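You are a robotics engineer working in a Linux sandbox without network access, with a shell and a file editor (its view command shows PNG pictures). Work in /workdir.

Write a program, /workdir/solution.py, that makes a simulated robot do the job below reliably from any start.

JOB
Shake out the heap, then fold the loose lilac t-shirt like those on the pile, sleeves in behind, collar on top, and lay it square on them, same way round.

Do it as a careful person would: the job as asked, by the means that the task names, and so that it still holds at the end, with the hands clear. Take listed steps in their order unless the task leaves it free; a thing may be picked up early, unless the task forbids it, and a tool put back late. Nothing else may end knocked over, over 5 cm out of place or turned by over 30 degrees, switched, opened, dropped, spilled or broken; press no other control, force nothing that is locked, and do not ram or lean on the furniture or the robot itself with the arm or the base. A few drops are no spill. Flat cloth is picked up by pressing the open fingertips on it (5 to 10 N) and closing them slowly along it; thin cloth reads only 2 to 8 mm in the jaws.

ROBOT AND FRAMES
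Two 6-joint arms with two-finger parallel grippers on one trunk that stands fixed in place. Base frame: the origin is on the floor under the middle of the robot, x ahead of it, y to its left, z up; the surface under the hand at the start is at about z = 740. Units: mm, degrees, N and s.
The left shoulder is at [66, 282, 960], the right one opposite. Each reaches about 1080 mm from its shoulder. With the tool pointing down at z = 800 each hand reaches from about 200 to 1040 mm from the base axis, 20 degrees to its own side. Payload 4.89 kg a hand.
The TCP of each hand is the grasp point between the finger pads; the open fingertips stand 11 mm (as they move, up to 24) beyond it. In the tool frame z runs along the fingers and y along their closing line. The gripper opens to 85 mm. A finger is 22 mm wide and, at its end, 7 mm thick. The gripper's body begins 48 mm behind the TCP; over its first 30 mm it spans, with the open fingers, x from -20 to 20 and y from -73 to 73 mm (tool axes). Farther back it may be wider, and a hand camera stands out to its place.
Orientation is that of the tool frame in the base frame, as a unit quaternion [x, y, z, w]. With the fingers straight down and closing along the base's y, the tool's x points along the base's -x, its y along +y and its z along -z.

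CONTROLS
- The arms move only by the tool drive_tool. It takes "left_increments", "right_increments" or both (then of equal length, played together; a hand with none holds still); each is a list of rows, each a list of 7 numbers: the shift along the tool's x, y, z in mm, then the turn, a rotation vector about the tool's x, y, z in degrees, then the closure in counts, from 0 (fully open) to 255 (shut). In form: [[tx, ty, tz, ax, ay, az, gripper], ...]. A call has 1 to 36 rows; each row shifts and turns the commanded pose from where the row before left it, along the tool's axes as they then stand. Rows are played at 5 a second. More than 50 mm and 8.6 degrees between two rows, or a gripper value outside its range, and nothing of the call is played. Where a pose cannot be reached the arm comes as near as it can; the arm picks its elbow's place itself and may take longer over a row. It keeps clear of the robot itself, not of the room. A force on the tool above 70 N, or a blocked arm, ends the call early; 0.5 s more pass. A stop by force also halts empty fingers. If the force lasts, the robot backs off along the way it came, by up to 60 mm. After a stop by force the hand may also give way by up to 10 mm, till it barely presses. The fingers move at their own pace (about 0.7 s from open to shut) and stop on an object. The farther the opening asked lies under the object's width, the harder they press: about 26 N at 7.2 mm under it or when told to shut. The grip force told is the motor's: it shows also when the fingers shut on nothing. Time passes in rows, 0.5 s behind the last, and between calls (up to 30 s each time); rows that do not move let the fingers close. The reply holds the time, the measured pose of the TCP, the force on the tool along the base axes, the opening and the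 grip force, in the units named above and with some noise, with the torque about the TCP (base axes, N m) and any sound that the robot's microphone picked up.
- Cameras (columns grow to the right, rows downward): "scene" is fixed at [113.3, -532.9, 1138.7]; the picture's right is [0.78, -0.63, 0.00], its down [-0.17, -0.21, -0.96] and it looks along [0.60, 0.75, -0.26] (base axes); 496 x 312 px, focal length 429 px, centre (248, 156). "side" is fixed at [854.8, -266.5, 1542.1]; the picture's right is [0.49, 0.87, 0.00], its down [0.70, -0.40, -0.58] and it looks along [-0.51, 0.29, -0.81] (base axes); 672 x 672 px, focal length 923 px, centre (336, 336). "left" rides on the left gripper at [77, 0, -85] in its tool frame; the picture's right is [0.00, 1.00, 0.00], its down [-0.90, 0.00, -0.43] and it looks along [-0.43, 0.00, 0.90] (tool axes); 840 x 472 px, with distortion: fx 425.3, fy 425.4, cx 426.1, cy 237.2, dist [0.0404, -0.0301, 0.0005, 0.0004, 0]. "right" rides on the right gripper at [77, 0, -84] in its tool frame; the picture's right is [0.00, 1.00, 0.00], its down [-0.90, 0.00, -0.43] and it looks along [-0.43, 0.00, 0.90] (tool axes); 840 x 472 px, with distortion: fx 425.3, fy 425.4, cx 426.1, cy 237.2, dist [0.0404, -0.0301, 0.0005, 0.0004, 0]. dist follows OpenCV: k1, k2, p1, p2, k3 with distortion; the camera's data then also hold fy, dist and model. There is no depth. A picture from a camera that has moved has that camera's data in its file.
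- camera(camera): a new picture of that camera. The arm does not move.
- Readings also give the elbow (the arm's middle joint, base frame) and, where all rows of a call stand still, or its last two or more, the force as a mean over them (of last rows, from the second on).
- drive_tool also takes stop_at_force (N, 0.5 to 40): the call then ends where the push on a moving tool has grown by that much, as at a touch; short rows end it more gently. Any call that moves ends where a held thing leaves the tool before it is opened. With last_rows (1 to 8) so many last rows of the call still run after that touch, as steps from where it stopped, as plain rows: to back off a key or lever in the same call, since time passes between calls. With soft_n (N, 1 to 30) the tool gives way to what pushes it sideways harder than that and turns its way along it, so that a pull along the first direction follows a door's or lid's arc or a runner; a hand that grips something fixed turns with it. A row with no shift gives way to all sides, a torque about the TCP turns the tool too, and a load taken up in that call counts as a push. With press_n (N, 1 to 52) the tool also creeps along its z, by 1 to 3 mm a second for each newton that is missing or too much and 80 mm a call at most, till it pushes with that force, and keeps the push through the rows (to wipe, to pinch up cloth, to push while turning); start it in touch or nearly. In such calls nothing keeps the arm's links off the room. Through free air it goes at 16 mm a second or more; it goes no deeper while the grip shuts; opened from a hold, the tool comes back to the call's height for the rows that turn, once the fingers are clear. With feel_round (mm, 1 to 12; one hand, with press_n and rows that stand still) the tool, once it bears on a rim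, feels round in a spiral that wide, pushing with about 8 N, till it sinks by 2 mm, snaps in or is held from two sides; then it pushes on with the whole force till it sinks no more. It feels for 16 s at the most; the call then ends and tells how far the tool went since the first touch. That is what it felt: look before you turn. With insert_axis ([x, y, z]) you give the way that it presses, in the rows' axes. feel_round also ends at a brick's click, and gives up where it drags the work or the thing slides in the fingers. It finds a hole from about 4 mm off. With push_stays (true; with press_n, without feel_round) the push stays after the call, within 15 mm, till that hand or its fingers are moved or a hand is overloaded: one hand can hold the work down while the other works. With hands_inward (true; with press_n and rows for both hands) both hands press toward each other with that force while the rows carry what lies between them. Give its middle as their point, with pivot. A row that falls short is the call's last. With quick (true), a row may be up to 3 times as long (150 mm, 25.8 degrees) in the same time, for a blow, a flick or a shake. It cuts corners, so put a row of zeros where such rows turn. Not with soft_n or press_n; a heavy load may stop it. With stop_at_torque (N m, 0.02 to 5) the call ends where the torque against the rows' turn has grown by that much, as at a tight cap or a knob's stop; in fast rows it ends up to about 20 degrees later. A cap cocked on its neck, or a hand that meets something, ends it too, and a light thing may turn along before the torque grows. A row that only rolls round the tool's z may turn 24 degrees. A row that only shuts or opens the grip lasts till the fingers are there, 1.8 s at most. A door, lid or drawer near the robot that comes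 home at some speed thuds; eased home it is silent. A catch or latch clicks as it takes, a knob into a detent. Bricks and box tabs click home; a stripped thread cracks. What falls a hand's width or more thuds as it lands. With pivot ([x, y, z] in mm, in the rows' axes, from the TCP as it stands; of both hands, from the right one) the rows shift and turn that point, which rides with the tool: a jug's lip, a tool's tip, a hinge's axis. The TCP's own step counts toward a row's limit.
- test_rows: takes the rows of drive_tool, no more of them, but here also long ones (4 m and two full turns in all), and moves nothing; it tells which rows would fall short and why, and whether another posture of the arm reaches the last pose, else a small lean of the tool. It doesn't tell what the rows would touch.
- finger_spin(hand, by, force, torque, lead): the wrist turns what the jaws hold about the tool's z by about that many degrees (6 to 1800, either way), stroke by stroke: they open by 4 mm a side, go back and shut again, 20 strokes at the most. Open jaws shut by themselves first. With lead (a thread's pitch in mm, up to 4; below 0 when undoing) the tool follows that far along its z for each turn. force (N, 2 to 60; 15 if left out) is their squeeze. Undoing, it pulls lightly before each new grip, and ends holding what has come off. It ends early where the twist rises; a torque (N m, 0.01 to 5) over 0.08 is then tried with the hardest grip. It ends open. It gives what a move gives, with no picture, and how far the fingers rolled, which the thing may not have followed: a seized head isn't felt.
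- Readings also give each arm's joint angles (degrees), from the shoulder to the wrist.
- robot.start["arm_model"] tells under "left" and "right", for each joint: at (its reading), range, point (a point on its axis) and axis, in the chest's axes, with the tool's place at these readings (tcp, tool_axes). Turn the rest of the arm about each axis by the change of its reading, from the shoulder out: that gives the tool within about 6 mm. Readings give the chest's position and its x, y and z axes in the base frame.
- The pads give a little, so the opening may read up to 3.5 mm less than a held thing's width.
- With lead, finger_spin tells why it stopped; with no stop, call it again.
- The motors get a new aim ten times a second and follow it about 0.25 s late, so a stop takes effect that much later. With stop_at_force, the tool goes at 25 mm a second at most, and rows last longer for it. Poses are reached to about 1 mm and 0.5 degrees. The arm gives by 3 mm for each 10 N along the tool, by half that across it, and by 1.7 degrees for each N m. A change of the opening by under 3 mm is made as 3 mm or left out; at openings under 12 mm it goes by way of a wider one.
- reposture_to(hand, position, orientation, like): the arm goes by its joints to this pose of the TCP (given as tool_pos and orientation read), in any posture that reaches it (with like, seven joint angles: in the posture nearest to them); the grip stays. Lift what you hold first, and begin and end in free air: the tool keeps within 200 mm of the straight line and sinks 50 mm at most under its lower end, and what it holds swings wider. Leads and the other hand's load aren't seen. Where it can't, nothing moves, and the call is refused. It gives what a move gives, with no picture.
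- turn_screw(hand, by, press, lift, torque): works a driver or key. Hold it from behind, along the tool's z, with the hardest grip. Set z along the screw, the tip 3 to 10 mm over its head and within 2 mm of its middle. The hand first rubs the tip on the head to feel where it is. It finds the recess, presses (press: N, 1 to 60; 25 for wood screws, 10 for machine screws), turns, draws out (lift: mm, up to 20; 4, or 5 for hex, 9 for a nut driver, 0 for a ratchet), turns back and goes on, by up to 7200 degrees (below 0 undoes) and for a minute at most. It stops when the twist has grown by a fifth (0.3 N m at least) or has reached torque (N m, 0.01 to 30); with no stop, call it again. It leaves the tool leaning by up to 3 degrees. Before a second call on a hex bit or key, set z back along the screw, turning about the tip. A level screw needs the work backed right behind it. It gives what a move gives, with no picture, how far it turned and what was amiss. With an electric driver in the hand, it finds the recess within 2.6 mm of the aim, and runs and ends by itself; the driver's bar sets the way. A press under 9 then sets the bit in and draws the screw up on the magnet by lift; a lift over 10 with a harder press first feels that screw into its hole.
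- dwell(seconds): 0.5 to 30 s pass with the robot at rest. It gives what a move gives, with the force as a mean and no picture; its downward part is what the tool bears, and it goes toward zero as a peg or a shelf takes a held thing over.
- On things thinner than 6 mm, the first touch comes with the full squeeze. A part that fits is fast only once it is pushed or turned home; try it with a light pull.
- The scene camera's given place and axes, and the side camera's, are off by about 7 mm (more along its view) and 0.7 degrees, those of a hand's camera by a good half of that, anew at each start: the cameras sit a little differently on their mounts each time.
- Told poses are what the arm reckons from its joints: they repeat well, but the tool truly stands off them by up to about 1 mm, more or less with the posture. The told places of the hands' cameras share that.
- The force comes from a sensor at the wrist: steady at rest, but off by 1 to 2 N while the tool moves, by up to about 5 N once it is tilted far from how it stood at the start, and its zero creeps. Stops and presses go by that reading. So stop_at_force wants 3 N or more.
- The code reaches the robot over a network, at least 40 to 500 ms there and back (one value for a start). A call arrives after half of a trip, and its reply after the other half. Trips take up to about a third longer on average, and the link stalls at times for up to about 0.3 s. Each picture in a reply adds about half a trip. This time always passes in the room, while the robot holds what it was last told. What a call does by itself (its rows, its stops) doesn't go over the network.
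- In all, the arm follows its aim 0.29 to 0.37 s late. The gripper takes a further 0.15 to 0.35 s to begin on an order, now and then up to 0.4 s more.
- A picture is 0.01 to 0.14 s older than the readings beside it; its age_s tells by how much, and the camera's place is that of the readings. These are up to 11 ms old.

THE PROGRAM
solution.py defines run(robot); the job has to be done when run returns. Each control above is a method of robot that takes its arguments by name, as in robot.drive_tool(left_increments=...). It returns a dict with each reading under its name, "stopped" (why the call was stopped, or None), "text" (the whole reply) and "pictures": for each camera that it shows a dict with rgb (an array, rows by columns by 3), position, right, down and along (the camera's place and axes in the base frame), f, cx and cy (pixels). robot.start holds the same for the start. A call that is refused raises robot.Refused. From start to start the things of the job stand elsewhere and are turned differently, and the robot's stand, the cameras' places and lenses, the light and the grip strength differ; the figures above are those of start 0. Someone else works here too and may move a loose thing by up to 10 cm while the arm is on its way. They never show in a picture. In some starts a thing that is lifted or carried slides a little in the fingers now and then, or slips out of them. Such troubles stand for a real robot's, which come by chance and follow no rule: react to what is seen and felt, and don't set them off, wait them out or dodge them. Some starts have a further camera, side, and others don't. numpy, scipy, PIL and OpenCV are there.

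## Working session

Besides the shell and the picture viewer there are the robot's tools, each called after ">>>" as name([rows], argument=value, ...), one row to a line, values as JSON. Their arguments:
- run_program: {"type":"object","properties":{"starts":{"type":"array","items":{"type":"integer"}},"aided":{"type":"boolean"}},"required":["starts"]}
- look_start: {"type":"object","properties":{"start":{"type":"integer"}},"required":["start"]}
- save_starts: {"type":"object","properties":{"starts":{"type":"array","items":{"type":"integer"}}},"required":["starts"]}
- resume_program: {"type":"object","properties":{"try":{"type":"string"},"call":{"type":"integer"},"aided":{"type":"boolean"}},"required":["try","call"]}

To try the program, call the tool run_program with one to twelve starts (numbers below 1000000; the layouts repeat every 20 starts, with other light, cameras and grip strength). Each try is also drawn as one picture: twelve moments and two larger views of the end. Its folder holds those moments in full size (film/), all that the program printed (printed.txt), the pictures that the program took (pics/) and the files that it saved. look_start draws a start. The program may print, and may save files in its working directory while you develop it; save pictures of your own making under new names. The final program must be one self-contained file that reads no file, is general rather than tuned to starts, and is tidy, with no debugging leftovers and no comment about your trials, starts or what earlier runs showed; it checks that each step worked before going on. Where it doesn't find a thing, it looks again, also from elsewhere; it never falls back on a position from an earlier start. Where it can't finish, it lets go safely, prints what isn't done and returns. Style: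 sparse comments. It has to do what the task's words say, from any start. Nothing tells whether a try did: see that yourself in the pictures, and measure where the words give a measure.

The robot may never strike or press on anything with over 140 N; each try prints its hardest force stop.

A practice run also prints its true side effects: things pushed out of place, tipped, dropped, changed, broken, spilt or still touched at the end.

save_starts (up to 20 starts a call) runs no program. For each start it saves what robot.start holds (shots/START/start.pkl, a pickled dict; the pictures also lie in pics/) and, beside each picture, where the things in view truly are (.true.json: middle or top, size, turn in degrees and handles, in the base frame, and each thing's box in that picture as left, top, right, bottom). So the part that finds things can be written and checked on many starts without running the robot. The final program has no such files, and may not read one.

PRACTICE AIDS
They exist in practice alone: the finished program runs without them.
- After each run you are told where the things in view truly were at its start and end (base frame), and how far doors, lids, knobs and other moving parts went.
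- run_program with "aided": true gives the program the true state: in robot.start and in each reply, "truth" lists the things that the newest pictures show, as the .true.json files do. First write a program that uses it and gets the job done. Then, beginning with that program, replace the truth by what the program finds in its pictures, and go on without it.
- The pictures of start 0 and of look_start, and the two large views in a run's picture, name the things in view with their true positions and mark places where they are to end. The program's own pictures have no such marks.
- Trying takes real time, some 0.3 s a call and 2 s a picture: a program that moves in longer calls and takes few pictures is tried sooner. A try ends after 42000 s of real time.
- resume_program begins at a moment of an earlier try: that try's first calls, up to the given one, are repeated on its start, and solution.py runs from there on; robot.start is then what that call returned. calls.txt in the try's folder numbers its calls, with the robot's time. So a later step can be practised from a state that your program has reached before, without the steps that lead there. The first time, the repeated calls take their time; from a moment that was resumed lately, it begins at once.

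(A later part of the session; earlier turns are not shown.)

```bash
cd /workdir/dev; cat a_motion.py; cat b_vision.py
```

```text
"""Shakes out a heaped t-shirt, folds it like those on the pile and lays it on them."""
from collections import namedtuple

import cv2
import numpy as np
from scipy.spatial.transform import Rotation as Rot

HANDS = ("left", "right")
SIDE = {"left": 1, "right": -1}
TABLE = 740.0
DOWN = Rot.from_quat([0, 1, 0, 0])
FINGERTIP = np.array([0, 0, 24.0])
SHUT, AJAR, WIDE = 0.0, 46.0, 85.0


class Setback(Exception):
    """A step did not work; the shirt has to be taken up afresh."""


def norm(v):
    return np.linalg.norm(v, axis=-1)


def unit(v):
    return np.asarray(v, float) / max(norm(v), 1e-9)


def heading(v):
    return np.degrees(np.arctan2(v[1], v[0]))


def toward(angle):
    return np.array([np.cos(np.radians(angle)), np.sin(np.radians(angle))])


def left_of(v):
    return np.array([-v[1], v[0]])


def wrap(angle, period=360):
    return (angle + period / 2) % period - period / 2


def at(xy, height):
    return np.array([xy[0], xy[1], TABLE + height])


class Frame:
    """Flat coordinates (ahead, to the left) about an origin."""

    def __init__(self, origin, angle):
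        self.origin, self.angle = np.array(origin, float), angle
        self.axes = np.array([toward(angle), toward(angle + 90)])

    def local(self, points):
        return (np.asarray(points)[..., :2] - self.origin) @ self.axes.T

    def point(self, ahead, left=0.0):
        return self.origin + np.array([ahead, left]) @ self.axes

    def pair(self, ahead, width, height):
        """Both hands side by side, their cameras facing each other."""
        return {h: dict(pos=at(self.point(ahead, SIDE[h] * width / 2), height), yaw=self.angle - 90 * SIDE[h])
                for h in HANDS}


def frame_between(left, right):
    return Frame((left[:2] + right[:2]) / 2, wrap(heading(left - right) - 90))


def arm_base(hand):
    return np.array([60.0, 420.0 * SIDE[hand]])


def arm_plane(hand, p):
    """Heading of the arm's vertical plane, and the distance of p along it."""
    d = p[:2] - arm_base(hand)
    r = max(norm(d), 140)
    return heading(d) + SIDE[hand] * np.degrees(np.arcsin(127 / r)), np.sqrt(r * r - 127 ** 2)


TILTS = np.arange(-40.0, 96.0, 0.5)


def best_tilt(hand, p, wanted=0.0):
    """The lean of the tool in the arm's plane, nearest to the wanted one, that leaves the arm some reach to spare.

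    Returns the lean and what is then left of the reach (below 0: out of reach)."""
    s, c = np.sin(np.radians(TILTS)), np.cos(np.radians(TILTS))
    out, up = arm_plane(hand, p)[1] - 266 * s, p[2] - 960 + 266 * c
    outer = 814 - np.hypot(out - 100 * c, up - 100 * s)
    inner = out - np.interp(up, [200, 400], [252, 130])
    cost = np.abs(TILTS - wanted) + 0.05 * np.maximum(40 - outer, 0) ** 2 + 0.2 * np.maximum(16 - inner, 0) ** 2
    cost += 4 * np.maximum(TILTS - np.interp(p[2] - TABLE, [0, 60, 300], [35, 55, 95]), 0)
    i = np.argmin(cost)
    return TILTS[i], min(outer[i], inner[i] + 10)


def posture(hand, p, yaw, lean):
    """Heading of the arm's plane, lean of the tool in it, and the yaw as far as the wrist allows it."""
    plane = arm_plane(hand, p)[0]
    return np.array([plane, best_tilt(hand, p, lean)[0], plane + np.clip(wrap(yaw - plane), -160, 160)])


def orientation(plane, lean, yaw):
    return Rot.from_rotvec(lean * np.append(toward(plane - 90), 0), degrees=True) * Rot.from_euler("z", yaw, degrees=True) * DOWN


def posture_of(hand, p, rot):
    plane, fingers = arm_plane(hand, p)[0], rot.apply([0, 0, 1])
    lean = np.degrees(np.arctan2(fingers[:2] @ toward(plane), -fingers[2]))
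    upright = orientation(plane, lean, 0).inv() * rot
    return np.array([plane, lean, plane + wrap(-heading(upright.apply([1, 0, 0])) - plane)])


def within_reach(hand, p):
    """p, drawn toward the arm's base if it lies too far out."""
    p = np.array(p, float)
    while best_tilt(hand, p)[1] < 3 and arm_plane(hand, p)[1] > 500:
        p[:2] -= 4 * unit(p[:2] - arm_base(hand))
    return p


def arms_apart(left, right):
    """How far the two arms pass each other, seen from above, with the hands at these points."""
    t = np.linspace(0.3, 1, 15)[:, None]
    a, b = (arm_base(h) + t * (p[:2] - arm_base(h)) for h, p in zip(HANDS, (left, right)))
    return norm(a[:, None] - b).min()


def row_between(start, end):
    (p, r, _), (q, s, opening) = start, end
    turn = r.inv() * s
    shift = r.inv().apply(q - p) + FINGERTIP - turn.apply(FINGERTIP)
    return [*map(float, shift), *map(float, turn.as_rotvec(degrees=True)), round(255 * (1 - opening / WIDE))]


class Arms:
    """Moves the fingertips of both hands through waypoints given in the base frame."""

    def __init__(self, robot):
        self.robot = robot
        self.now = robot.start
        self.opening = {h: WIDE for h in HANDS}
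        self.lean = {h: 0.0 for h in HANDS}
        self.yaw = {h: heading(self.rot(h).apply([0, 1, 0])) - 90 for h in HANDS}

    def rot(self, hand):
        return Rot.from_quat(self.now[hand + "_orientation"])

    def pos(self, hand):
        return self.now[hand + "_tool_pos"] + self.rot(hand).apply(FINGERTIP)

    def force(self, hand):
        return np.array(self.now[hand + "_contact_force"], float)

    def holds(self, hand):
        return self.opening[hand] == SHUT and self.now[hand + "_finger_gap"] > 0.7

    def drive(self, rows, **options):
        """Plays the rows; returns why they were cut short, if they were."""
        for h, r in rows.items():
            self.opening[h] = WIDE * (1 - r[-1][6] / 255)
        try:
            self.now = self.robot.drive_tool(**{h + "_increments": r for h, r in rows.items()}, **options)
        except self.robot.Refused as refusal:
            self.now = self.robot.dwell(seconds=0.5)
            return str(refusal)
        return self.now["stopped"]

    def still(self, hands, openings, **options):
        rows = [[0, 0, 0, 0, 0, 0, round(255 * (1 - o / WIDE))] for o in openings]
        return self.drive({h: rows for h in hands}, **options)

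    def go(self, *legs, step=90.0, close=8.0):
        """Each leg maps a hand to a position or to a dict with pos, yaw and opening.

        A leg may give its own step (mm per row) or a least number of rows, or keep the tool's lean (stiff).
        Returns the legs that were left undone; one that ended closer than close counts as done."""
        hands = [h for h in HANDS if any(h in leg for leg in legs)]
        poses = {h: [(self.pos(h), self.rot(h), self.opening[h])] for h in hands}
        leg_of_row = []
        for k, leg in enumerate(legs):
            ends = {}
            for h in hands:
                p, rot, opening = poses[h][-1]
                want = leg.get(h, p) if isinstance(leg.get(h), dict) else {"pos": leg.get(h, p)}
                self.yaw[h] = want.get("yaw", self.yaw[h])
                q, start = within_reach(h, want["pos"]) if h in leg else p, posture_of(h, p, rot)
                end = posture(h, q, self.yaw[h], self.lean[h]) if h in leg else start
                if leg.get("stiff"):
                    end = np.array([start[0], max(start[1], best_tilt(h, q)[0]), start[2]])
                ends[h] = p, q, start, end, want.get("opening", opening)
            n = int(np.ceil(max(max(leg.get("rows", 1), norm(q - p) / leg.get("step", step), norm((end - start)[1:]) / 18)
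                                for p, q, start, end, _ in ends.values()) - 1e-3))
            for h, (p, q, start, end, opening) in ends.items():
                poses[h] += [(p + t * (q - p), orientation(*(start + t * (end - start))), opening)
                             for t in np.arange(1, n + 1) / n]
            leg_of_row += [k] * n
        rows = {h: [row_between(a, b) for a, b in zip(poses[h], poses[h][1:])] for h in hands}
        for i in range(0, len(rows[hands[0]]), 36):
            part = {h: rows[h][i:i + 36] for h in hands}
            quick = any(norm(r[:3]) > 49.9 or norm(r[3:6]) > 8.5 for h in hands for r in part[h])
            stopped = self.drive(part, quick=quick)
            if stopped or any(norm(poses[h][i + len(part[h])][0] - self.pos(h)) > 15 for h in hands):
                off = sum(norm([pose[0] - self.pos(h) for pose in poses[h][i:i + 36]]) for h in hands)
                k = leg_of_row[min(i + off.argmin(), len(leg_of_row) - 1)]
                last = np.searchsorted(leg_of_row, k, side="right")
                return legs[k + all(norm(poses[h][last][0] - self.pos(h)) < close for h in hands):]
        return ()


RES = 2.0
CORNER = np.array([100.0, -900.0])
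GRID = np.stack(np.meshgrid(np.arange(CORNER[0], 1250, RES), np.arange(CORNER[1], 900, RES), indexing="ij"), -1)
LILAC = np.array([0.10, 0.24])  # log(R/G) and log(B/G) of the cloth, less those of the table
RIB_PERIOD = 12.9

Table = namedtuple("Table", "near far right")
Pile = namedtuple("Pile", "frame length width")
Corner = namedtuple("Corner", "tip inward angle")


def project(pic, points):
    d = points - pic["position"]
    z = np.maximum(d @ pic["along"], 1e-3)
    x, y = np.clip(d @ pic["right"] / z, -9, 9), np.clip(d @ pic["down"] / z, -9, 9)
    k1, k2, p1, p2, k3 = pic.get("dist", np.zeros(5))
    r2 = np.minimum(x * x + y * y, 1.7)
    s = 1 + r2 * (k1 + r2 * (k2 + r2 * k3))
    x, y = x * s + 2 * p1 * x * y + p2 * (r2 + 2 * x * x), y * s + p1 * (r2 + 2 * y * y) + 2 * p2 * x * y
    return np.stack([pic["f"] * x + pic["cx"], pic.get("fy", pic["f"]) * y + pic["cy"]], -1)


def blur(image, mm):
    return cv2.GaussianBlur(image.astype(np.float32), (0, 0), mm / RES)


def disc(mm):
    n = 2 * int(round(mm / RES)) + 1
    return cv2.getStructuringElement(cv2.MORPH_ELLIPSE, (n, n))


def grown(mask, mm):
    return (cv2.dilate if mm > 0 else cv2.erode)(mask.astype(np.uint8), disc(abs(mm))) > 0


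def sample(image, points):
    ij = ((np.asarray(points) - CORNER) / RES).astype(np.float32)
    flat = ij.reshape(-1, ij.shape[-2], 2)
    return cv2.remap(image.astype(np.float32), flat[..., 1], flat[..., 0], cv2.INTER_LINEAR).reshape(ij.shape[:-1])


def patches(mask, least=4000):
    """The connected parts of a mask that cover so many square mm, the largest first."""
    n, labels, stats, _ = cv2.connectedComponentsWithStats(mask.astype(np.uint8))
    order = 1 + np.argsort(-stats[1:, cv2.CC_STAT_AREA])
    return [labels == i for i in order if stats[i, cv2.CC_STAT_AREA] * RES ** 2 >= least]


class View:
    """A hand camera's picture, mapped onto a level plane above the table."""

    def __init__(self, pic, height, white=None):
        uv = project(pic, np.dstack([GRID, np.full(GRID.shape[:2], TABLE + height)])).astype(np.float32)
        pixels_per_cell = RES * pic["f"] / (pic["position"][2] - TABLE)
        rgb = cv2.GaussianBlur(pic["rgb"].astype(np.float32), (0, 0), max(0.3, 0.4 * pixels_per_cell))
        log = np.log(cv2.remap(rgb, uv[..., 0], uv[..., 1], cv2.INTER_LINEAR) + 4)
        self.shade = log.mean(-1)
        tint = blur(log[..., [0, 2]] - log[..., [1]], 2)
        middle = (np.abs(GRID - [680, 100]) < [260, 520]).all(-1) & (self.shade > 3)
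        level = np.percentile(self.shade[middle], 80) if middle.any() else 5.0
        if white is None:
            bright = tint[middle & (self.shade > level - 0.15)]
            white = np.median(bright[bright @ LILAC < np.percentile(bright @ LILAC, 10) + 0.4 * LILAC @ LILAC], 0)
        self.pic, self.white = pic, white
        tint -= white
        self.seen = ~grown(self.shade < level - 1.3, 4)
        lilac = (tint @ LILAC > 0.5 * LILAC @ LILAC) & (tint[..., 0] > -0.02) & (self.shade > level - 1.7)
        self.lilac = grown(grown(lilac, -3), 3)
        self.bare = (norm(tint) < 0.12) & (self.shade > level - 0.6)
        inner = grown(self.lilac, -4).astype(np.float32)
        self.detail = inner * (blur(self.shade, 1.2) - blur(self.shade * inner, 7) / (blur(inner, 7) + 1e-6))

    def ribs(self, centre, radius=30):
        """Heading of the knit's ribs, which run from hem to collar, and their contrast."""
        near = (norm(GRID - centre) < radius) & (self.detail != 0)
        if near.sum() < 60:
            return 0.0, 0.0
        angles = np.arange(0, 180, 4)
        phase = GRID[near] @ toward(angles + 90) * 2 * np.pi / RIB_PERIOD
        wave = 2 * np.abs(np.clip(self.detail[near], -0.04, 0.04) @ np.exp(1j * phase)) / near.sum()
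        return angles[wave.argmax()], wave.max()


def find_table(view):
    top = view.bare | view.lilac
    band = (GRID[0, :, 1] > -380) & (GRID[0, :, 1] < 100)
    rows = GRID[top[:, band].mean(1) > 0.4, 0, 0]
    if len(rows) < 200:
        return None
    band = (GRID[:, 0, 0] > rows[0] + 100) & (GRID[:, 0, 0] < rows[0] + 400)
    columns = GRID[0, top[band].mean(0) > 0.6, 1]
    return Table(rows[0], rows[-1], columns[0])


def extents(points, step=6.0):
    """For strips across the first coordinate: its value and the least and greatest second coordinate."""
    index = ((points[:, 0] - points[:, 0].min()) // step).astype(int)
    low, high = np.full(index.max() + 1, np.inf), np.full(index.max() + 1, -np.inf)
    np.minimum.at(low, index, points[:, 1])
    np.maximum.at(high, index, points[:, 1])
    kept = np.isfinite(low)
    return (points[:, 0].min() + step * (np.nonzero(kept)[0] + 0.5)), low[kept] - RES / 2, high[kept] + RES / 2


def line_through(x, y):
    """Slope and offset of a line that a few stray points do not bend."""
    i, j = np.triu_indices(len(x), max(1, len(x) // 3))
    slope = np.median((y[j] - y[i]) / (x[j] - x[i]))
    return slope, np.median(y - slope * x)


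def centre_line(points, frame, start, end):
    """The frame, moved onto the middle of the cloth's two side edges between start and end."""
    for _ in range(2):
        ahead, low, high = extents(frame.local(points))
        part = (ahead > start) & (ahead < end)
        if part.sum() < 8:
            raise Setback("the shirt is not where it was laid")
        slope, offset = line_through(ahead[part], (low + high)[part] / 2)
        frame = Frame(frame.point(0, offset), frame.angle + np.degrees(np.arctan(slope)))
    return frame


def find_pile(view):
    """The neat oblong among the lilac patches; its frame stands mid-way along its near edge."""
    found = []
    for patch in patches(view.lilac, 60000):
        points = GRID[patch]
        centre, sides, angle = cv2.minAreaRect(points.astype(np.float32))
        frame = Frame(centre, wrap(angle + 90 * (sides[1] > sides[0]), 180))
        if patch.sum() * RES ** 2 < 0.84 * sides[0] * sides[1] or not 1.15 < max(sides) / min(sides) < 1.55:
            continue
        frame = centre_line(points, frame, -0.42 * max(sides), 0.3 * max(sides))
        local = frame.local(points)
        ahead, low, high = extents(local)
        width = np.median(high - low)
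        across, near, far = extents(local[:, ::-1])
        start = np.median(near[np.abs(across) < 0.4 * width])
        found.append(Pile(Frame(frame.point(start), frame.angle), np.percentile(far, 95) - start, width))
    return max(found, key=lambda pile: pile.frame.origin[1], default=None)


def footprint(pile, margin):
    local = pile.frame.local(GRID) - [pile.length / 2, 0]
    return (np.abs(local) < np.array([pile.length, pile.width]) / 2 + margin).all(-1)


def outline(mask):
    """Points every 2 mm round the mask, counter-clockwise."""
    contours = cv2.findContours((blur(mask, 2) > 0.5).astype(np.uint8), cv2.RETR_EXTERNAL, cv2.CHAIN_APPROX_NONE)[0]
    points = CORNER + RES * max(contours, key=len)[:, 0, ::-1]
    if cv2.contourArea(points.astype(np.float32), True) < 0:
        points = points[::-1]
    points = sum(np.roll(points, k, 0) for k in (-2, -1, 0, 1, 2)) / 5
    way = np.concatenate([[0], np.cumsum(norm(np.diff(points, axis=0)))])
    return np.stack([np.interp(np.arange(0, way[-1], 2), way, points[:, k]) for k in (0, 1)], -1)


def find_corners(mask):
    """The tips of the mask's outline."""
    points = outline(mask)
    before, after = np.roll(points, 20, 0) - points, np.roll(points, -20, 0) - points
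    angles = np.degrees(np.arctan2(after[:, 0] * before[:, 1] - after[:, 1] * before[:, 0],
                                   (after * before).sum(1))) % 360
    return [Corner(points[i], unit(unit(before[i]) + unit(after[i])), angles[i]) for i in np.nonzero(angles < 140)[0]
            if angles[i] == angles[np.arange(i - 18, i + 19) % len(points)].min()]


def into_cloth(mask, place):
    """The way from a place at the cloth's edge toward the bulk of it nearby."""
    near = GRID[mask & (norm(GRID - place) < 70)]
    return unit(near.mean(0) - place) if len(near) else np.zeros(2)


def hem_between(view, mask, start, end):
    """Whether a straight edge as long as the hem runs across the ribs from start to end, the cloth to its left."""
    way = unit(end - start)
    line = np.linspace(start + 50 * way, end - 50 * way, 20)
    inside, outside = (sample(mask, line + side * left_of(way)) > 0.5 for side in (32, -24))
    if not 380 < norm(end - start) < 530 or not inside.all() or outside.any():
        return False
    return abs(wrap(view.ribs(line.mean(0) + 70 * left_of(way), 50)[0] - heading(way), 180)) > 62


def shift_between(view, mask, place):
    """How far the cloth round place lies in this view from where the mask has it."""
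    i, j = ((place - CORNER) / RES).astype(int)
    half, search = 45, 55
    pad = half + search
    window = np.pad(view.seen * (2.0 * view.lilac - 1), pad)[i + search:i + pad + half, j + search:j + pad + half]
    before = np.pad(2.0 * mask - 1, pad, constant_values=-1)[i:i + 2 * pad, j:j + 2 * pad]
    if np.abs(window).mean() < 0.2:
        return np.zeros(2)
    fit = cv2.matchTemplate(before.astype(np.float32), window.astype(np.float32), cv2.TM_CCORR) / np.abs(window).sum()
    shifts = RES * (search - np.stack(np.indices(fit.shape), -1))
    return shifts.reshape(-1, 2)[np.argmax(fit - 0.002 * norm(shifts))]


def neckline(view, frame):
    """Contrast of the front's deep collar band at the frame's origin, which is at the collar; it points to the hem."""
    turn = np.radians(np.linspace(-62, 62, 42))
    shade = blur(view.shade, 1.5)
    shifts = np.stack(np.meshgrid(np.arange(-24, 25, 3), np.arange(-30, 31, 4)), -1).reshape(-1, 1, 2)
    best = -np.inf
    for half_width in (70, 80, 90):
        for lean in (-12, 0, 12):
            axes = Frame(frame.origin, frame.angle + lean).axes
            rings = [sample(shade, frame.origin + (shifts + np.stack(
                [10 + (88 + d) * np.cos(turn), (half_width + d) * np.sin(turn)], -1)) @ axes)
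                for d in (-15, -10, -5, 6, 11, 16)]
            step = (np.mean(rings[3:], 0) - np.mean(rings[:3], 0)).reshape(-1, 7, 6).mean(-1)
            best = max(best, np.sort(step, axis=1)[:, 1].max())
    return best
```

```bash
cd /workdir/dev; sed -n 1,340p c_job.py
```

```text
SHIRT_LENGTH, HEM_WIDTH = 680.0, 476.0
PILE_HEIGHT = 40.0
CROSSING_LEAN = 34.0


class Moved(Exception):
    """The shirt no longer lies where it was seen."""


class Job:
    longer, grip_opening, grip_inset, grip_kind, final_sweep, first_tip = 6, 85, 40, "end", 0, 0
    flip_sweep, drop, press_open, repinch = 30, 18, 0, 0
    strip, side_inset, fold_inset, carry_rows, clear = 5, 24, 12, 15, 35

    def __init__(self, robot):
        self.robot, self.arms = robot, Arms(robot)
        self.white = {}
        self.table = self.pile = self.view = self.shirt = self.low_cloth = None
        self.laid, self.middle, self.may_shift, self.crossing = None, -80.0, 30, None

    def note(self, *words):
        pass

    def doubt(self, why):
        self.note("DOUBT", why)

    # Looking

    def look(self, hand, height=4):
        view = View(self.robot.camera(camera=hand)["pictures"][hand], height, self.white.get(hand))
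        self.white[hand] = view.white
        return view

    def free_table(self):
        return (GRID[..., 0] > self.table.near - 25) & ~footprint(self.pile, 16)

    def loose_cloth(self, view):
        found = patches(view.lilac & self.free_table())
        if not found:
            raise Setback("the shirt is not in view")
        return found[0]

    def rising(self):
        """Legs that lift the empty hands straight off the cloth, opening them wide, and uncross the arms."""
        arms = self.arms
        low = {h: arms.pos(h) for h in HANDS if arms.pos(h)[2] < TABLE + 130}
        first = {h: p + [0, 0, 35] for h, p in low.items()}
        if self.crossing in low:
            low[self.crossing][1] = SIDE[self.crossing] * max(SIDE[self.crossing] * low[self.crossing][1], -100)
        then = {h: dict(pos=at(p, 170), opening=WIDE) for h, p in low.items()}
        arms.lean, self.crossing = {h: 0.0 for h in HANDS}, None
        return [{**first, "stiff": True}, {**then, "stiff": True, "rows": 4}] if low else []

    def overlook(self, x, left_y, right_y, height=580):
        self.move(*self.rising(), {h: dict(pos=at((x, y), height), yaw=0, opening=WIDE) for h, y in zip(HANDS, (left_y, right_y))},
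                  step=110)

    def find_places(self):
        for x, left_y, right_y, height in ((350, 380, -150, 580), (450, 520, -250, 560), (350, 250, -300, 640)):
            self.overlook(x, left_y, right_y, height)
            self.pile = self.pile or find_pile(self.look("left", 30))
            self.table = self.table or find_table(self.look("right", 0))
            if self.pile and self.table:
                return True
        return False

    def survey(self, height=4):
        """Looks down on the pile with the left camera and on the shirt with the right one."""
        for self.middle in (self.middle, -480.0, 120.0):
            self.overlook(self.table.near + 100, max(self.pile.frame.point(180)[1], self.middle + 400), self.middle)
            aside = self.look("left", 30)
            pile = find_pile(aside)
            if pile and abs(pile.width - self.pile.width) < 15 and abs(pile.length - self.pile.length) < 20:
                if norm(pile.frame.origin - self.pile.frame.origin) < 160:
                    self.pile = pile
            self.view = self.look("right", height)
            if patches(self.view.lilac & self.free_table()):
                break
        self.table = self.table._replace(far=max(self.table.far, (find_table(self.view) or self.table).far))
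        self.shirt = self.loose_cloth(self.view)
        aside = View(aside.pic, height, aside.white)
        self.low_cloth = self.shirt & (aside.lilac | ~aside.seen)
        self.note("survey")
        return GRID[self.shirt]

    def pile_edge(self):
        return GRID[footprint(self.pile, 0)][:, 1].min()

    def ground(self, place):
        ahead, left = self.pile.frame.local(place)
        return PILE_HEIGHT * (-25 < ahead < self.pile.length + 25 and abs(left) < self.pile.width / 2 + 25)

    # Handling

    def move(self, *legs, step=90.0):
        held = [h for h in HANDS if self.arms.holds(h)]
        for close in (8, 45, 45, 45):
            legs = self.arms.go(*legs, step=step, close=close)
            if not all(self.arms.holds(h) for h in held):
                raise Setback("the shirt slipped out of the fingers")
            if not legs:
                return
            step = min(step, 48.0)
        raise Setback("an arm could not make its move")

    def hover(self, spots, opening, thickness):
        """Brings the open hands over their spots; a hand that leans across goes in low, under the other arm."""
        first, then = {}, {}
        for h, (place, yaw) in spots.items():
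            lean = best_tilt(h, at(place, self.ground(place)), self.arms.lean[h])[0]
            if abs(lean) > 12 or place[0] > self.table.far - 105:
                yaw = arm_plane(h, place)[0]
            elif abs(place[1] - self.table.right) < 45:
                yaw = -90 * SIDE[h]
            first[h] = dict(pos=at(place, self.ground(place) + thickness + 125), yaw=yaw, opening=opening)
            if h == self.crossing:
                then[h] = at(place, 60)
                first[h]["pos"] = at(place + [0, 300 * SIDE[h]], 110)
        self.move(first, *[then] * bool(then), step=110)

    def press_and_close(self, places, opening, thickness, force):
        arms = self.arms
        free = {h: arms.force(h)[2] for h in places}
        touch = {h: self.ground(p) + thickness + 11 * norm(arms.rot(h).apply([0, 0, 1])[:2])
                 - np.interp(opening, [40, 52, 64, 85], [1, 3, 6, 13]) for h, p in places.items()}
        self.move(*[{h: at(p, touch[h] + above) for h, p in places.items()} for above in (45, 12, 0)], step=48)
        for rows in (4, 6, 9, 9):
            arms.still(places, [opening] * rows, press_n=force)
            self.note("pressed", free)
            if all(arms.force(h)[2] - free[h] > force / 2 for h in places):
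                break
        stopped = arms.still(places, [o for o in (70, 55) if o < opening - 5] + [SHUT], press_n=force)
        if stopped or any(arms.now[h + "_finger_gap"] > 22 for h in places):
            arms.still(places, [SHUT] * 2)
        self.note("pinched")

    def pinch(self, spots, opening=AJAR, thickness=4, force=6, check=True):
        """Spots map a hand to a place and a yaw; the fingers close square to that yaw."""
        places = {h: np.maximum(place, [self.table.near + 20, -np.inf]) for h, (place, _) in spots.items()}
        self.hover({h: (places[h], spots[h][1]) for h in spots}, opening, thickness)
        for h in spots if check else ():
            shift = shift_between(self.look(h, self.ground(places[h]) + thickness), self.view.lilac, places[h])
            self.note("shift", h, shift)
            if norm(shift) > self.may_shift:
                raise Moved()
            places[h] += shift
        self.may_shift = 30
        for _ in range(3):
            self.press_and_close(places, opening, thickness, force)
            places = {h: p + 14 * into_cloth(self.view.lilac, p) for h, p in places.items() if not self.arms.holds(h)}
            if not places:
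                return
            self.move({h: dict(pos=self.arms.pos(h) + [0, 0, 50], opening=opening) for h in places}, {"rows": 2})
        raise Setback("the fingers caught no cloth")

    def let_go(self, hands=HANDS, opening=AJAR, sweep=None):
        """Opens the hands; sweep gives the ways along which they then brush the pinched cloth flat."""
        self.arms.still(hands, [opening])
        if sweep:
            self.move({**{h: self.arms.pos(h) + np.append(way, 0) for h, way in sweep.items()}, "stiff": True}, step=20)

    def tip_spot(self, hand, tip, inward, yaw=None, inset=20):
        """A pinch across a tip of the cloth, with the hand turned as little as may be from yaw."""
        yaw = arm_plane(hand, tip)[0] if yaw is None else yaw
        return tip + inset * inward, yaw + wrap(heading(inward) - yaw, 180)

    def tauten(self, frame, height, width, most, limit=1.8):
        """Draws the hands apart until the cloth pulls back; returns how far they then stand apart."""
        def pull():
            return (self.arms.force("right") - self.arms.force("left"))[:2] @ frame.axes[1] / 2

        slack = pull()
        while width < most and pull() - slack < limit:
            width = min(most, width + 32)
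            self.move({**frame.pair(0, width, height), "stiff": True}, {"rows": 2})
            self.note("taut", width, pull() - slack)
        return width

    def shake(self, depth, times, place):
        top = {h: want["pos"] for h, want in place.items()}
        low = {h: p - [0, 0, depth] for h, p in top.items()}
        self.move({**top, "stiff": True}, *[{**low, "stiff": True}, {}, {**top, "stiff": True}, {}] * times, step=145)

    # Shaking out

    def loose_end(self):
        """The tip that stands out farthest from the heap within the right hand's reach, and the way into the cloth."""
        points = GRID[(patches(self.low_cloth) or [self.shirt])[0]]
        handy = points[(points[:, 0] > self.table.near + 20) & (points[:, 0] < self.table.far - 60)
                       & (np.abs(norm(points - arm_base("right")) - 640) < 340)]
        if not len(handy):
            handy = points
        tip = handy[np.argmax(norm(handy - points.mean(0)) * (1 - 2 * self.first_tip * (handy[:, 1] < points[:, 1].mean() + 20)))]
        self.note("tip", tip)
        return tip, into_cloth(self.shirt, tip)

    def shake_and_trail(self):
        """Shakes the shirt from the right hand and trails it on the table; returns its free tip and its length."""
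        x = self.table.near + 280
        start = self.arms.pos("right")
        height = max(start[2] - TABLE, 450)
        self.move({"right": start + [0, 0, 120], "left": dict(pos=at((x - 150, 520), height), yaw=0, opening=WIDE)},
                  {"right": dict(pos=at((x - 20, -60), height), yaw=30)}, {"right": at((x - 20, -60), 950)})
        self.shake(140, 3, {"right": dict(pos=self.arms.pos("right"))})
        end = at((x, -540), 310)
        self.move({"right": at((x, -10), 850)}, {"rows": 2}, {"right": end, "left": at((x - 130, -40), 440)}, step=62)
        self.view = self.look("left")
        cloth = self.loose_cloth(self.view)
        points = GRID[cloth]
        if (points[:, 1] > end[1] + 40).any():
            points = points[points[:, 1] > end[1] + 40]
        reach = norm(points - end[:2])
        tip = points[reach > reach.max() - 6].mean(0)
        self.note("trail", tip, reach.max() + 290)
        return tip, into_cloth(cloth, tip), reach.max() + 290

    def shake_out(self):
        """Shakes the shirt by one end, takes its lowest tip in the other hand and lays it out between the two."""
        if not self.arms.holds("right"):
            self.pinch({"right": self.tip_spot("right", *self.loose_end(), inset=24)}, 56, thickness=12, force=7, check=False)
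        for last in (False, False, True):
            tip, inward, length = self.shake_and_trail()
            if length > 690 or (last and length > 520):
                break
            self.move({"right": at((self.arms.pos("right")[0], -700), 130), "left": at((self.table.near + 130, 420), 450)})
            self.let_go(["right"])
            if last:
                self.middle = -400.0
                raise Setback("the shirt stays tangled")
            self.move({"right": self.arms.pos("right") + [0, 0, 80]})
            self.pinch({"right": self.tip_spot("right", tip, inward)}, 52, thickness=8, force=6, check=False)
        self.pinch({"left": self.tip_spot("left", tip, inward, -90)}, check=False)
        self.lay_near(self.hold_up(min(length - 90, 690), 790))

    def hold_up(self, width, most, height=770):
        """Lifts the shirt between both hands, draws it taut and shakes it; returns the taut width."""
        left, right = (self.arms.pos(h) for h in HANDS)
        start, span = frame_between(left, right), norm(left - right)
        goal = Frame((self.table.near + 300, -70), 0)
        between = [Frame(start.origin + t * (goal.origin - start.origin), (1 - t) * start.angle)
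                   .pair(0, min(span + t * (width - span), width), 150 + (height - 150) * t) for t in (0.3, 0.6, 1.0)]
        self.move({"left": left + [0, 0, 90], "right": right + [0, 0, 90], "stiff": True}, *between, {"rows": 3})
        width = self.tauten(goal, height, width, most) - 26
        self.shake(110, 2, goal.pair(0, width, height))
        return width

    def lay_near(self, width):
        """Lays the hanging shirt down beside the pile, drawing it toward the robot."""
        self.middle = min(-90.0, self.pile_edge() - 60 - width / 2)
        frame = Frame((max(self.table.near + 95, 355), self.middle), 0)
        far = 550
        while any(best_tilt(h, want["pos"])[1] < 8 for h, want in frame.pair(far, width, 590).items()):
            far -= 20
        self.move(frame.pair(far, width, 600), {"rows": 2}, frame.pair(far / 2, width, 310), frame.pair(0, width, 36), step=62)
        self.laid = [self.arms.pos(h)[:2] for h in HANDS]
        self.let_go()

    def for_hands(self, a, b, crosswise=False):
        """Two corners in the order of the hands that can take them, or None."""
        orders = sorted([(a, b), (b, a)], key=lambda pair: pair[0].tip[0] if crosswise else -arms_apart(pair[0].tip, pair[1].tip))
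        for pair in orders:
            reach = min(best_tilt(h, at(c.tip + 20 * c.inward, 0))[1] for h, c in zip(HANDS, pair))
            if arms_apart(pair[0].tip, pair[1].tip) > 170 and reach > 3:
                return pair
        return None

    def corners(self):
        return [c for c in find_corners(self.shirt) if c.tip[0] < self.table.far - 25]

    def corner_at(self, place):
        near = [c for c in self.corners() if norm(c.tip - place) < 90]
        return min(near, key=lambda c: norm(c.tip - place) + c.angle / 2, default=None)

    def hem_corners(self):
        corners = [c for c in self.corners() if c.angle < 122]
        pairs = [(a, b) for a in corners for b in corners
                 if a is not b and a.angle + b.angle < 222 and hem_between(self.view, self.shirt, a.tip, b.tip)]
        self.note("corners", self.corners(), len(pairs))
        return min(pairs, key=lambda pair: abs(norm(pair[0].tip - pair[1].tip) - HEM_WIDTH), default=None)

    def spread_corners(self):
        """The tip that hung lowest in the last hold, and the end of that hold that lies farther from it."""
        line = frame_between(*self.laid)
        lowest = max(self.corners(), key=lambda c: line.local(c.tip)[0] - c.angle / 2, default=None)
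        if lowest is None or line.local(lowest.tip)[0] < 230:
            return None
        end = self.corner_at(max(self.laid, key=lambda p: norm(p - lowest.tip)))
        return end and (lowest, end)

    def take(self, pair, square):
        """Pinches two corners; returns how far they lie apart."""
        across = frame_between(pair[0].tip, pair[1].tip).angle
        spots = {h: self.tip_spot(h, c.tip, c.inward, across - 90 * SIDE[h]) for h, c in zip(HANDS, pair)}
        if square:
            spots = {h: (spots[h][0], across - 90 * SIDE[h]) for h in HANDS}
        self.pinch(spots)
        self.laid = None
        return norm(pair[0].tip - pair[1].tip)

    def open_out(self):
        """Works the shirt open until it lies face down, its collar toward the robot; returns what lying() tells."""
        face_up, relaid = False, 0
        if self.arms.holds("right"):
            self.shake_out()
        self.survey()
        for _ in range(9):
            hem = self.hem_corners()
            hem = hem and self.for_hands(*hem)
            spread = self.laid and self.spread_corners()
            spread = spread and self.for_hands(*spread)
            if hem and face_up:
                self.turn_round(min(self.take(hem, True), HEM_WIDTH) - 40)
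                self.survey()
                hem = [self.corner_at(p) for p in self.laid]
                hem = all(hem) and self.for_hands(*hem, crosswise=True)
                spread = None
            face_up = False
            if hem:
                self.take(hem, True)
                width = self.hold_up(400, 790)
                if 395 < width < 505:
                    frame, length, edges = self.lying(self.lay_far(width))
                    contrast = neckline(self.view, frame)
                    sleeves = min(edges[2].max(), -edges[1].min())
                    self.note("flat", frame.origin, frame.angle, length, contrast, edges[2][::10].round(), edges[1][::10].round())
                    face_up = contrast > 0.06
                    if not face_up and length > 630 and (sleeves > 248 or relaid):
                        return frame, length, edges
                    relaid += not face_up
                    continue
                self.lay_near(width)
            elif spread:
                self.lay_near(self.hold_up(max(self.take(spread, False) - 60, 400), 790))
            else:
                self.shake_out()
            self.survey()
        raise Setback("the shirt would not lie open")

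    def lay_far(self, width):
        """Draws the shirt by its hem over the table's near edge until it lies stretched out, the hem within reach."""
```

```bash
cd /workdir/dev; sed -n 340,700p c_job.py; cat d_debug.py; cat e_var.py; cat mk.sh
```

```text
        """Draws the shirt by its hem over the table's near edge until it lies stretched out, the hem within reach."""
        frame = Frame((np.clip(330, self.table.near - 32, self.table.near - 22), min(-20, self.pile_edge() - 335)), 0)
        while any(best_tilt(h, want["pos"])[1] < 8 for h, want in frame.pair(SHIRT_LENGTH, width, 25).items()):
            frame = Frame(frame.point(-6, 3), 0)
        self.note("hem hold", width)
        self.move({**frame.pair(-28, width, SHIRT_LENGTH + 60), "rows": 7}, {"rows": 3},
                  *[frame.pair(ahead, width, height) for ahead, height in (
                      (-28, SHIRT_LENGTH - 60), (SHIRT_LENGTH - 210, 130), (SHIRT_LENGTH - 80, 45), (SHIRT_LENGTH + 8, 18))],
                  step=58)
        self.middle = frame.origin[1]
        self.let_go(opening=60)
        return frame

    def turn_round(self, width):
        """Lays the hem down crosswise, so that each hand can take the other's corner."""
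        x, y = self.table.near + 290, min(90, self.pile_edge() - 100)
        self.move({**{h: self.arms.pos(h) + [-60, 0, 90] for h in HANDS}, "stiff": True},
                  *[Frame((x, side), angle).pair(0, width, height) for side, angle, height in (
                      (-100, 0, 640), (-130, -30, 680), (-160, -60, 620), (-200, -90, 520), (-200, -90, 330))], step=80)
        self.move(*[Frame((x, side), -90).pair(0, width, height) for side, height in ((-150, 190), (y - 110, 45), (y, 18))], step=60)
        self.laid, self.middle = [self.arms.pos(h)[:2] for h in HANDS], y - 130
        self.let_go(opening=60)

    # Folding

    def lying(self, frame):
        """Looks at the shirt laid along frame: its middle line from the collar, its length and its side edges."""
        points = self.survey()
        hem = np.percentile(frame.local(points)[:, 0], 99.5)
        frame = centre_line(points, frame, hem - 370, hem - 40)
        local = frame.local(points)
        start, hem = np.percentile(local[np.abs(local[:, 1]) < 110, 0], [0.1, 99.5])
        frame = Frame(frame.point(start), frame.angle)
        return frame, hem - start, extents(frame.local(points))

    def out_at(self, edges, side, ahead):
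        return np.interp(ahead, edges[0], edges[2] if side == "left" else -edges[1])

    def arcs(self, frame, creases):
        """Legs that take each hand over its crease (mm from the middle line) and as far beyond it."""
        ways = {}
        for h, crease in creases.items():
            ahead, left = frame.local(self.arms.pos(h))
            radius = max(abs(left) - crease - 18, 16)
            ways[h] = [at(frame.point(ahead, left - np.sign(left) * radius * (1 - np.cos(t))),
                          14 + (4 + 0.65 * radius) * np.sin(t)) for t in np.radians([30, 60, 90, 120, 150, 180])]
        return [{h: way[i] for h, way in ways.items()} for i in range(6)]

    def fold_side(self, frame, length, edges, side, creases):
        """Folds one side onto the back: that side's hand takes the hem, the other leans across to the shoulder."""
        other, hem = HANDS[side == "left"], length - 24
        # Leaning, and not stretched too far, the hem hand keeps its elbow above the arm that passes under it.
        while (norm(frame.point(hem, SIDE[side] * 225) - arm_base(side)) > 955
               or best_tilt(side, at(frame.point(hem, SIDE[side] * 50), 20))[1] < 8):
            hem -= 8
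        spots = {h: (frame.point(ahead, SIDE[side] * (self.out_at(edges, side, ahead) - 14)), frame.angle)
                 for h, ahead in ((side, hem), (other, 110))}
        self.arms.lean, self.crossing = {h: CROSSING_LEAN for h in HANDS}, other
        self.pinch(spots, 42, force=5)
        self.move(*self.arcs(frame, {other: creases[0], side: creases[1]}), step=48)
        self.let_go(opening=34, sweep=self.flip_sweep and {side: -self.flip_sweep * SIDE[side] * frame.axes[1]})

    def turn_in(self, frame, side, ahead, out, edge):
        """Lays a tip that stands out beyond the strip's edge onto the back."""
        opening = np.clip(out - edge + 10, 24, 46)
        self.pinch({side: (frame.point(ahead, SIDE[side] * (out + 8 - opening / 2)), frame.angle)}, opening, force=5)
        self.move(*[{side: leg[side] + [0, 0, 14]} for leg in self.arcs(frame, {side: edge - 34})], step=48)
        self.let_go([side], 30)

    def fold_sides(self, frame, length, edges):
        """Folds both sides and sleeves onto the back; returns the middle line of the strip."""
        half, ends = self.pile.width / 2 + self.strip, np.array([110, length - 24])
        self.fold_side(frame, length, edges, "left", (half + 10, half - 3))
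        before, edges = edges, extents(frame.local(self.survey(6)))
        body = np.linspace(length - 350, length - 60, 20)
        drift = np.median(self.out_at(before, "right", body) - self.out_at(edges, "right", body))
        first = np.polyval(line_through(edges[0][12:-8], edges[2][12:-8]), ends) - drift
        self.note("half", drift, first, edges[2][::10].round(), edges[1][::10].round())
        if np.abs(first - half).max() > 35:
            raise Setback("the first side did not fold over")
        self.fold_side(frame, length, edges, "right", half - drift + 0.6 * (half - first) + 4)
        for last in (False, False, True):
            points = self.survey(8)
            frame = centre_line(points, frame, 60, length - 60)
            edges = extents(frame.local(points))
            along = np.arange(50, length - 20, 6)
            outs = {h: self.out_at(edges, h, along) for h in HANDS}
            beyond = {h: out - np.polyval(line_through(along, out), along) for h, out in outs.items()}
            side = max(HANDS, key=lambda h: beyond[h].max())
            i = beyond[side].argmax()
            self.note("strip", side, along[i], beyond[side][i], edges[2][::10].round(), edges[1][::10].round())
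            if beyond[side][i] < 14 or last:
                break
            self.turn_in(frame, side, along[i], outs[side][i], outs[side][i] - beyond[side][i])
        if np.abs(np.percentile(outs["left"] + outs["right"], [10, 90]) - self.pile.width - 5).max() > 30:
            self.doubt("the strip is not as wide as the pile")
        return frame

    def shoulders(self, frame, sense):
        """For each hand, the place on the shoulder seam by its corner of the end that sense points to; and that end."""
        local = frame.local(GRID[self.shirt]) * [sense, 1]
        end = np.percentile(local[:, 0], 99.9)
        ahead, low, high = extents(local)
        part = (ahead > end - 110) & (ahead < end - 55)
        seams = {}
        for h, out in zip(HANDS, (np.median(high[part]) - 23, np.median(low[part]) + 23)):
            seams[h] = np.array([sense * np.percentile(local[np.abs(local[:, 1] - out) < 10, 0], 99.5), out])
        return seams, sense * end

    def fold_across(self, frame):
        """Lifts the shoulders and lays them on the hem, so that the front comes on top."""
        seams, collar = self.shoulders(frame, -1)
        local = frame.local(GRID[self.shirt])
        hem = np.median(extents(local[np.abs(local[:, 1]) < 120][:, ::-1])[2])
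        self.pinch({h: (frame.point(ahead + 14, left), frame.angle - 90 * SIDE[h]) for h, (ahead, left) in seams.items()},
                   48, thickness=7)
        held = {h: frame.local(self.arms.pos(h)) for h in HANDS}
        tab = np.mean([ahead for ahead, _ in held.values()]) - collar
        size = self.pile.length + self.longer
        top = size - tab

        def hands(ahead, height):
            """The hands turned over: the one that holds nearer to the collar now leads."""
            return {h: at(frame.point(ahead + collar + tab - a, left), height) for h, (a, left) in held.items()}

        start = collar + tab
        self.move(hands(start + 10, 70), hands(start + 40, 220), hands(start + 50, top + 50), step=50)
        local = frame.local(GRID[self.loose_cloth(self.look("left", 6))])
        drawn = np.median(extents(local[np.abs(local[:, 1]) < 100][:, ::-1])[2])
        end = drawn + 2 * size + 22 - (hem - collar) - tab
        self.note("across", hem - collar, tab, drawn, end)
        self.move(hands(end - top, top + 12), hands(end - 60, 85), hands(end, 26), step=50)
        self.let_go(opening=40, sweep=self.flip_sweep and {h: self.flip_sweep * frame.axes[0] for h in HANDS})
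        return Frame(frame.point(end - top), frame.angle)

    # Laying it on the pile

    def take_packet(self, frame, seams):
        """Pinches through all layers at the collar end; returns for each hand how far it holds from the fold, and its side."""
        for deeper in (0, 22):
            if self.grip_kind == "end":
                spots = {h: (frame.point(ahead - self.grip_inset - deeper, left), frame.angle - 90 * SIDE[h])
                         for h, (ahead, left) in seams.items()}
            else:
                spots = {h: (frame.point(ahead - self.grip_inset - deeper, left + 8 * SIDE[h]), frame.angle)
                         for h, (ahead, left) in seams.items()}
            self.pinch(spots, self.grip_opening, thickness=12, force=9, check=not deeper)
            held = {h: frame.local(self.arms.pos(h)) for h in HANDS}

            def hands(back, height):
                return {h: dict(pos=at(frame.point(ahead - back, left), height), yaw=self.arms.yaw[h]) for h, (ahead, left) in held.items()}

            self.move(hands(10, 50), hands(95, 130), step=45)
            holds, stayed = {}, False
            for h, (ahead, left) in held.items():
                view = self.look(h, 22)
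                local = frame.local(GRID[grown(view.lilac, -2) & ~footprint(self.pile, 30)])
                local = local[(np.abs(local[:, 1] - left + 8 * SIDE[h]) < 16) & (np.abs(local[:, 0] - 150) < 260), 0]
                if len(local) < 100:
                    raise Setback("the folded shirt is not in view")
                holds[h] = ahead - local.min() + 2, left
                stayed |= ((local > ahead - 50) & (local < ahead - 20)).sum() > 100
                self.note("lifted", h, ahead, left, local.min(), local.max(), ((local > ahead - 50) & (local < ahead - 20)).sum())
            self.note("scene")
            if not stayed or deeper:
                return holds
            self.move(hands(40, 70), hands(0, 22), step=45)
            self.let_go(opening=self.grip_opening)
            self.move(hands(0, 110))
        raise Setback("the hem did not come up with the shoulders")

    def onto_pile(self, frame):
        points = self.survey(18)
        frame = centre_line(points, frame, 50, 290)
        seams, collar = self.shoulders(frame, 1)
        local = frame.local(points)
        fold = np.median(extents(local[np.abs(local[:, 1]) < 120][:, ::-1])[1])
        size, edges = collar - fold, extents(local)
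        self.note("packet", size, fold, seams, edges[2][::8].round(), edges[1][::8].round(),
                  neckline(self.view, Frame(frame.point(collar), frame.angle + 180)))
        if abs(size - self.pile.length - 10) > 35:
            self.doubt("the folded shirt is not as long as the pile")
        if self.grip_kind == "fold":
            return self.by_fold(frame, fold, size, edges)
        holds = self.take_packet(frame, seams)
        hang = np.mean([ahead for ahead, _ in holds.values()])
        high = PILE_HEIGHT + hang

        def hands(base, ahead, height):
            return {h: dict(pos=at(base.point(ahead + a - hang, left), height),
                            yaw=base.angle - 90 * SIDE[h] * (self.grip_kind == "end")) for h, (a, left) in holds.items()}

        def places():
            """Where the fold is to lie, and where it is first laid so that the right hand can reach."""
            goal = Frame(self.pile.frame.point((self.pile.length - size) / 2), self.pile.frame.angle)
            diagonal, first = unit(goal.point(hang, 200) - goal.origin), goal
            while best_tilt("right", hands(first, hang, PILE_HEIGHT + 18)["right"]["pos"])[0] > 38:
                first = Frame(first.origin - 4 * diagonal, goal.angle)
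            return goal, first

        self.move(hands(frame, fold + hang * 0.4, hang * 0.8), hands(frame, fold + hang * 0.3, high + 50),
                  {**hands(places()[1], -22, high + 50), "rows": 15}, step=50)
        shift = shift_between(self.look("left", 30), footprint(self.pile, 0), self.pile.frame.point(self.pile.length - 25, self.pile.width / 2))
        self.note("hanging", holds, shift, norm(places()[0].origin - places()[1].origin))
        if norm(shift) > 22:
            self.pile = self.pile._replace(frame=Frame(self.pile.frame.origin + shift, self.pile.frame.angle))
        goal, first = places()
        self.move({**hands(first, -22, high + 8), "rows": 5}, hands(first, hang / 2 - 15, high - hang / 2 + 10),
                  hands(first, hang - 35, PILE_HEIGHT + 27 + self.drop), hands(first, hang, PILE_HEIGHT + self.drop), step=40)
        if norm(goal.origin - first.origin) > 8:
            self.set_free(["right"])
            self.move({"right": self.arms.pos("right") + [-50, -60, 90], "step": 60},
                      {"left": hands(goal, hang, PILE_HEIGHT + self.drop)["left"]}, step=20)
        self.note("scene")
        self.set_free([h for h in HANDS if self.arms.holds(h)])
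        if self.repinch:
            self.inspect()
            for _, left in holds.values():
                self.pinch({"left": (goal.point(hang + self.repinch, left), goal.angle - 90)}, 36, thickness=22, force=2.5, check=False)
                self.move({"left": self.arms.pos("left") + [0, 0, 22]}, {"left": at(goal.point(size - 32, left), PILE_HEIGHT + 32)},
                          {"left": at(goal.point(size - 32, left), PILE_HEIGHT + 22)}, step=15)
                self.let_go(["left"], 40)
                self.move(*self.rising())
        if self.final_sweep:
            self.inspect()
            for _, left in holds.values():
                self.move({"left": dict(pos=at(goal.point(hang - 40, left * 0.9), 150), yaw=goal.angle - 90, opening=12)},
                          {"left": at(goal.point(hang - 40, left * 0.9), PILE_HEIGHT + self.final_sweep), "step": 48},
                          {"left": at(goal.point(size + 10, left * 0.9), PILE_HEIGHT + self.final_sweep - 8), "step": 25},
                          {"left": at(goal.point(size + 10, left * 0.9), 150)})

    def by_fold(self, frame, fold, size, edges):
        self.pinch({h: (frame.point(fold + self.fold_inset, SIDE[h] * (self.out_at(edges, h, fold + 50) - self.side_inset)), frame.angle - 90 * SIDE[h])
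                    for h in HANDS}, self.grip_opening, thickness=10, force=7)
        sides = {h: frame.local(self.arms.pos(h))[1] for h in HANDS}
        hang = size - 30
        high, land = PILE_HEIGHT + hang, size + 25

        def hands(base, ahead, height):
            return {h: dict(pos=at(base.point(ahead, left), height), yaw=base.angle - 90 * SIDE[h]) for h, left in sides.items()}

        goal = first = Frame(self.pile.frame.point((self.pile.length - size) / 2), self.pile.frame.angle)
        while best_tilt("right", hands(first, land, high)["right"]["pos"])[1] < 6:
            first = Frame(first.origin - 4 * unit(goal.point(land) - arm_base("right")), goal.angle)
        self.move(hands(frame, fold + 25, 60), hands(frame, fold + hang * 0.6, hang * 0.7), hands(frame, fold + hang * 0.85, high + self.clear),
                  {**hands(first, land - 15, high + self.clear), "rows": self.carry_rows, "step": 140}, step=45)
        self.note("hanging", norm(goal.origin - first.origin))
        self.move({**hands(first, land, high + 8), "rows": 3}, hands(first, land - 45, high - 25), hands(goal, 28 + hang * 0.45, PILE_HEIGHT + hang * 0.5),
                  hands(goal, 75, PILE_HEIGHT + 48), hands(goal, 26, PILE_HEIGHT + 16), step=40)
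        self.note("scene")
        self.set_free(HANDS)

    def set_free(self, hands):
        if self.press_open:
            self.move({**{h: at(self.arms.pos(h), PILE_HEIGHT + 8) for h in hands}, "stiff": True})
            self.arms.still(hands, [SHUT] * 4, press_n=self.press_open)
            self.note("pinched")
            self.arms.still(hands, [20, 45, self.grip_opening], press_n=self.press_open)
            self.note("pinched")
        else:
            self.let_go(hands, self.grip_opening)

    def inspect(self):
        middle = self.pile.frame.point(self.pile.length / 2)
        self.overlook(middle[0] - 60, middle[1], -200, 400)
        self.view = self.look("left", 55)
        self.note("inspect")
        self.note("scene")

    def attempt(self):
        self.onto_pile(self.fold_across(self.fold_sides(*self.open_out())))
        self.inspect()

    def recover(self):
        """Lets go after a setback, unless the shirt hangs from the right hand; from the left it is laid out in a line."""
        arms, self.laid = self.arms, None
        hanging = [h for h in HANDS if arms.holds(h) and arms.pos(h)[2] > TABLE + 170][-1:]
        arms.still([h for h in HANDS if h not in hanging], [60])
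        if hanging == ["left"]:
            x, y = self.table.near + 240, min(120, self.pile_edge() - 90)
            height = max(arms.pos("left")[2] - TABLE, 450)
            self.move({"left": arms.pos("left") + [0, 0, 60], "right": dict(pos=at((x - 120, -620), height), yaw=0, opening=WIDE)},
                      {"left": dict(pos=at((x, y), height), yaw=-30)}, {"left": at((x, y), 900)}, {"rows": 4},
                      {"left": at((x - 80, y - 540), 50), "right": at((x - 120, -700), 450)}, step=70)
            self.let_go(["left"], 60)
            self.middle = y - 270


def run(robot):
    job = Job(robot)
    if not job.find_places():
        print("Not done: the pile or the table was not found.")
        return
    for tries in range(8):
        try:
            if tries:
                job.recover()
            job.attempt()
            return
        except Moved:
            job.note("moved")
            job.may_shift = np.inf
        except Setback as setback:
            job.note("setback", setback)
    print("Not done")
import time as _time
_t0 = _time.time()
_run = run


class Quit(Exception):
    pass


def _fmt(x):
    if isinstance(x, Corner):
        return '(%d %d %d)' % (*x.tip, x.angle)
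    if isinstance(x, dict):
        return '{' + ' '.join(k[0] + ':' + _fmt(v) for k, v in x.items()) + '}'
    if isinstance(x, (list, tuple)):
        return '[' + ' '.join(map(_fmt, x)) + ']'
    if isinstance(x, np.ndarray):
        return ' '.join(str(x.round(1)).split())
    return '%.3g' % x if isinstance(x, (float, np.floating)) else str(x)


class Spy:
    def __init__(self, robot):
        self.r, self.start, self.Refused, self.n, self.truth = robot, robot.start, robot.Refused, 0, robot.start.get('truth', [])

    def __getattr__(self, name):
        def call(**kw):
            self.n += 1
            try:
                got = getattr(self.r, name)(**kw)
            except self.Refused as e:
                print('   REFUSED', self.n, e, flush=True)
                raise
            if name == 'camera':
                self.truth = got.get('truth', [])
            if got.get('stopped'):
                print('   STOP', self.n, got['stopped'], flush=True)
            for line in got.get('text', '').split('\n'):
                if 'sound' in line or 'heard' in line or 'out of reach' in line:
                    print('   TEXT', self.n, line[:250])
            return got
        return call


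def _note(self, *words):
    a = self.arms
    s = '%d t%.0f r%.0f ' % (self.robot.n, a.now['clock'], _time.time() - _t0) + ' '.join(map(_fmt, words))
    if words[0] in ('pressed', 'pinched', 'hanging', 'setback', 'across'):
        s += ' | ' + ' '.join('%s %s gap %.1f grip %.0f F %s' % (h[0], _fmt(a.pos(h).round()), a.now[h + '_finger_gap'], a.now[h + '_grasp_force'], _fmt(a.force(h))) for h in HANDS if a.opening[h] < 85 or a.pos(h)[2] < 900)
    if words[0] in ('survey', 'trail', 'face', 'inspect', 'hem hold'):
        for t in self.robot.truth:
            if t['name'].startswith('lilac'):
                s += ' | truth %s neck %s open %s top %s' % (np.array(t['own_corners']).astype(int).tolist(), t['neck'], t['lies_open'], t.get('top_z'))
                if words[0] == 'inspect':
                    s += ' corners %s centre %s' % (t.get('corners'), t.get('centre'))
    print(s, flush=True)
    if words[0] in ('hanging', 'scene') and SCENE:
        self.robot.camera(camera='scene')
    if words[0] in ('corners', 'setback') and (a.now['clock'] > CAP or _time.time() - _t0 > REAL_CAP):
        raise Quit()


Job.note = _note
CAP, REAL_CAP, SCENE = 420, 6600, True


def run(robot):
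    spy = Spy(robot)
    key = int(abs(robot.start['left_tool_pos'][0]) * 10 + abs(robot.start['right_tool_pos'][1]) * 10)
    for k, v in VARIANTS.get(key, {}).items():
        setattr(Job, k, v)
    print('key', key, VARIANTS.get(key))
    try:
        _run(spy)
    except Quit:
        print('QUIT')


VARIANTS = {}
VARIANTS = {9085: dict(longer=6, grip_opening=85, grip_inset=42, press_open=3, repinch=8),
            7746: dict(longer=6, grip_kind='fold', grip_opening=46),
            8763: dict(longer=6, grip_kind='fold', grip_opening=52, press_open=3, flip_sweep=0),
            8114: dict(longer=0, grip_opening=66, grip_inset=30, drop=35, final_sweep=22),
            8415: dict(longer=-6, grip_opening=58, grip_inset=24, drop=22, press_open=3, flip_sweep=0),
            9015: dict(longer=6, grip_kind='fold', grip_opening=40)}
CAP, REAL_CAP = 235, 11000
#!/bin/sh
cd /workdir/dev; cat a_motion.py b_vision.py c_job.py d_debug.py > sol.py; [ -f e_var.py ] && cat e_var.py >> sol.py; true
```

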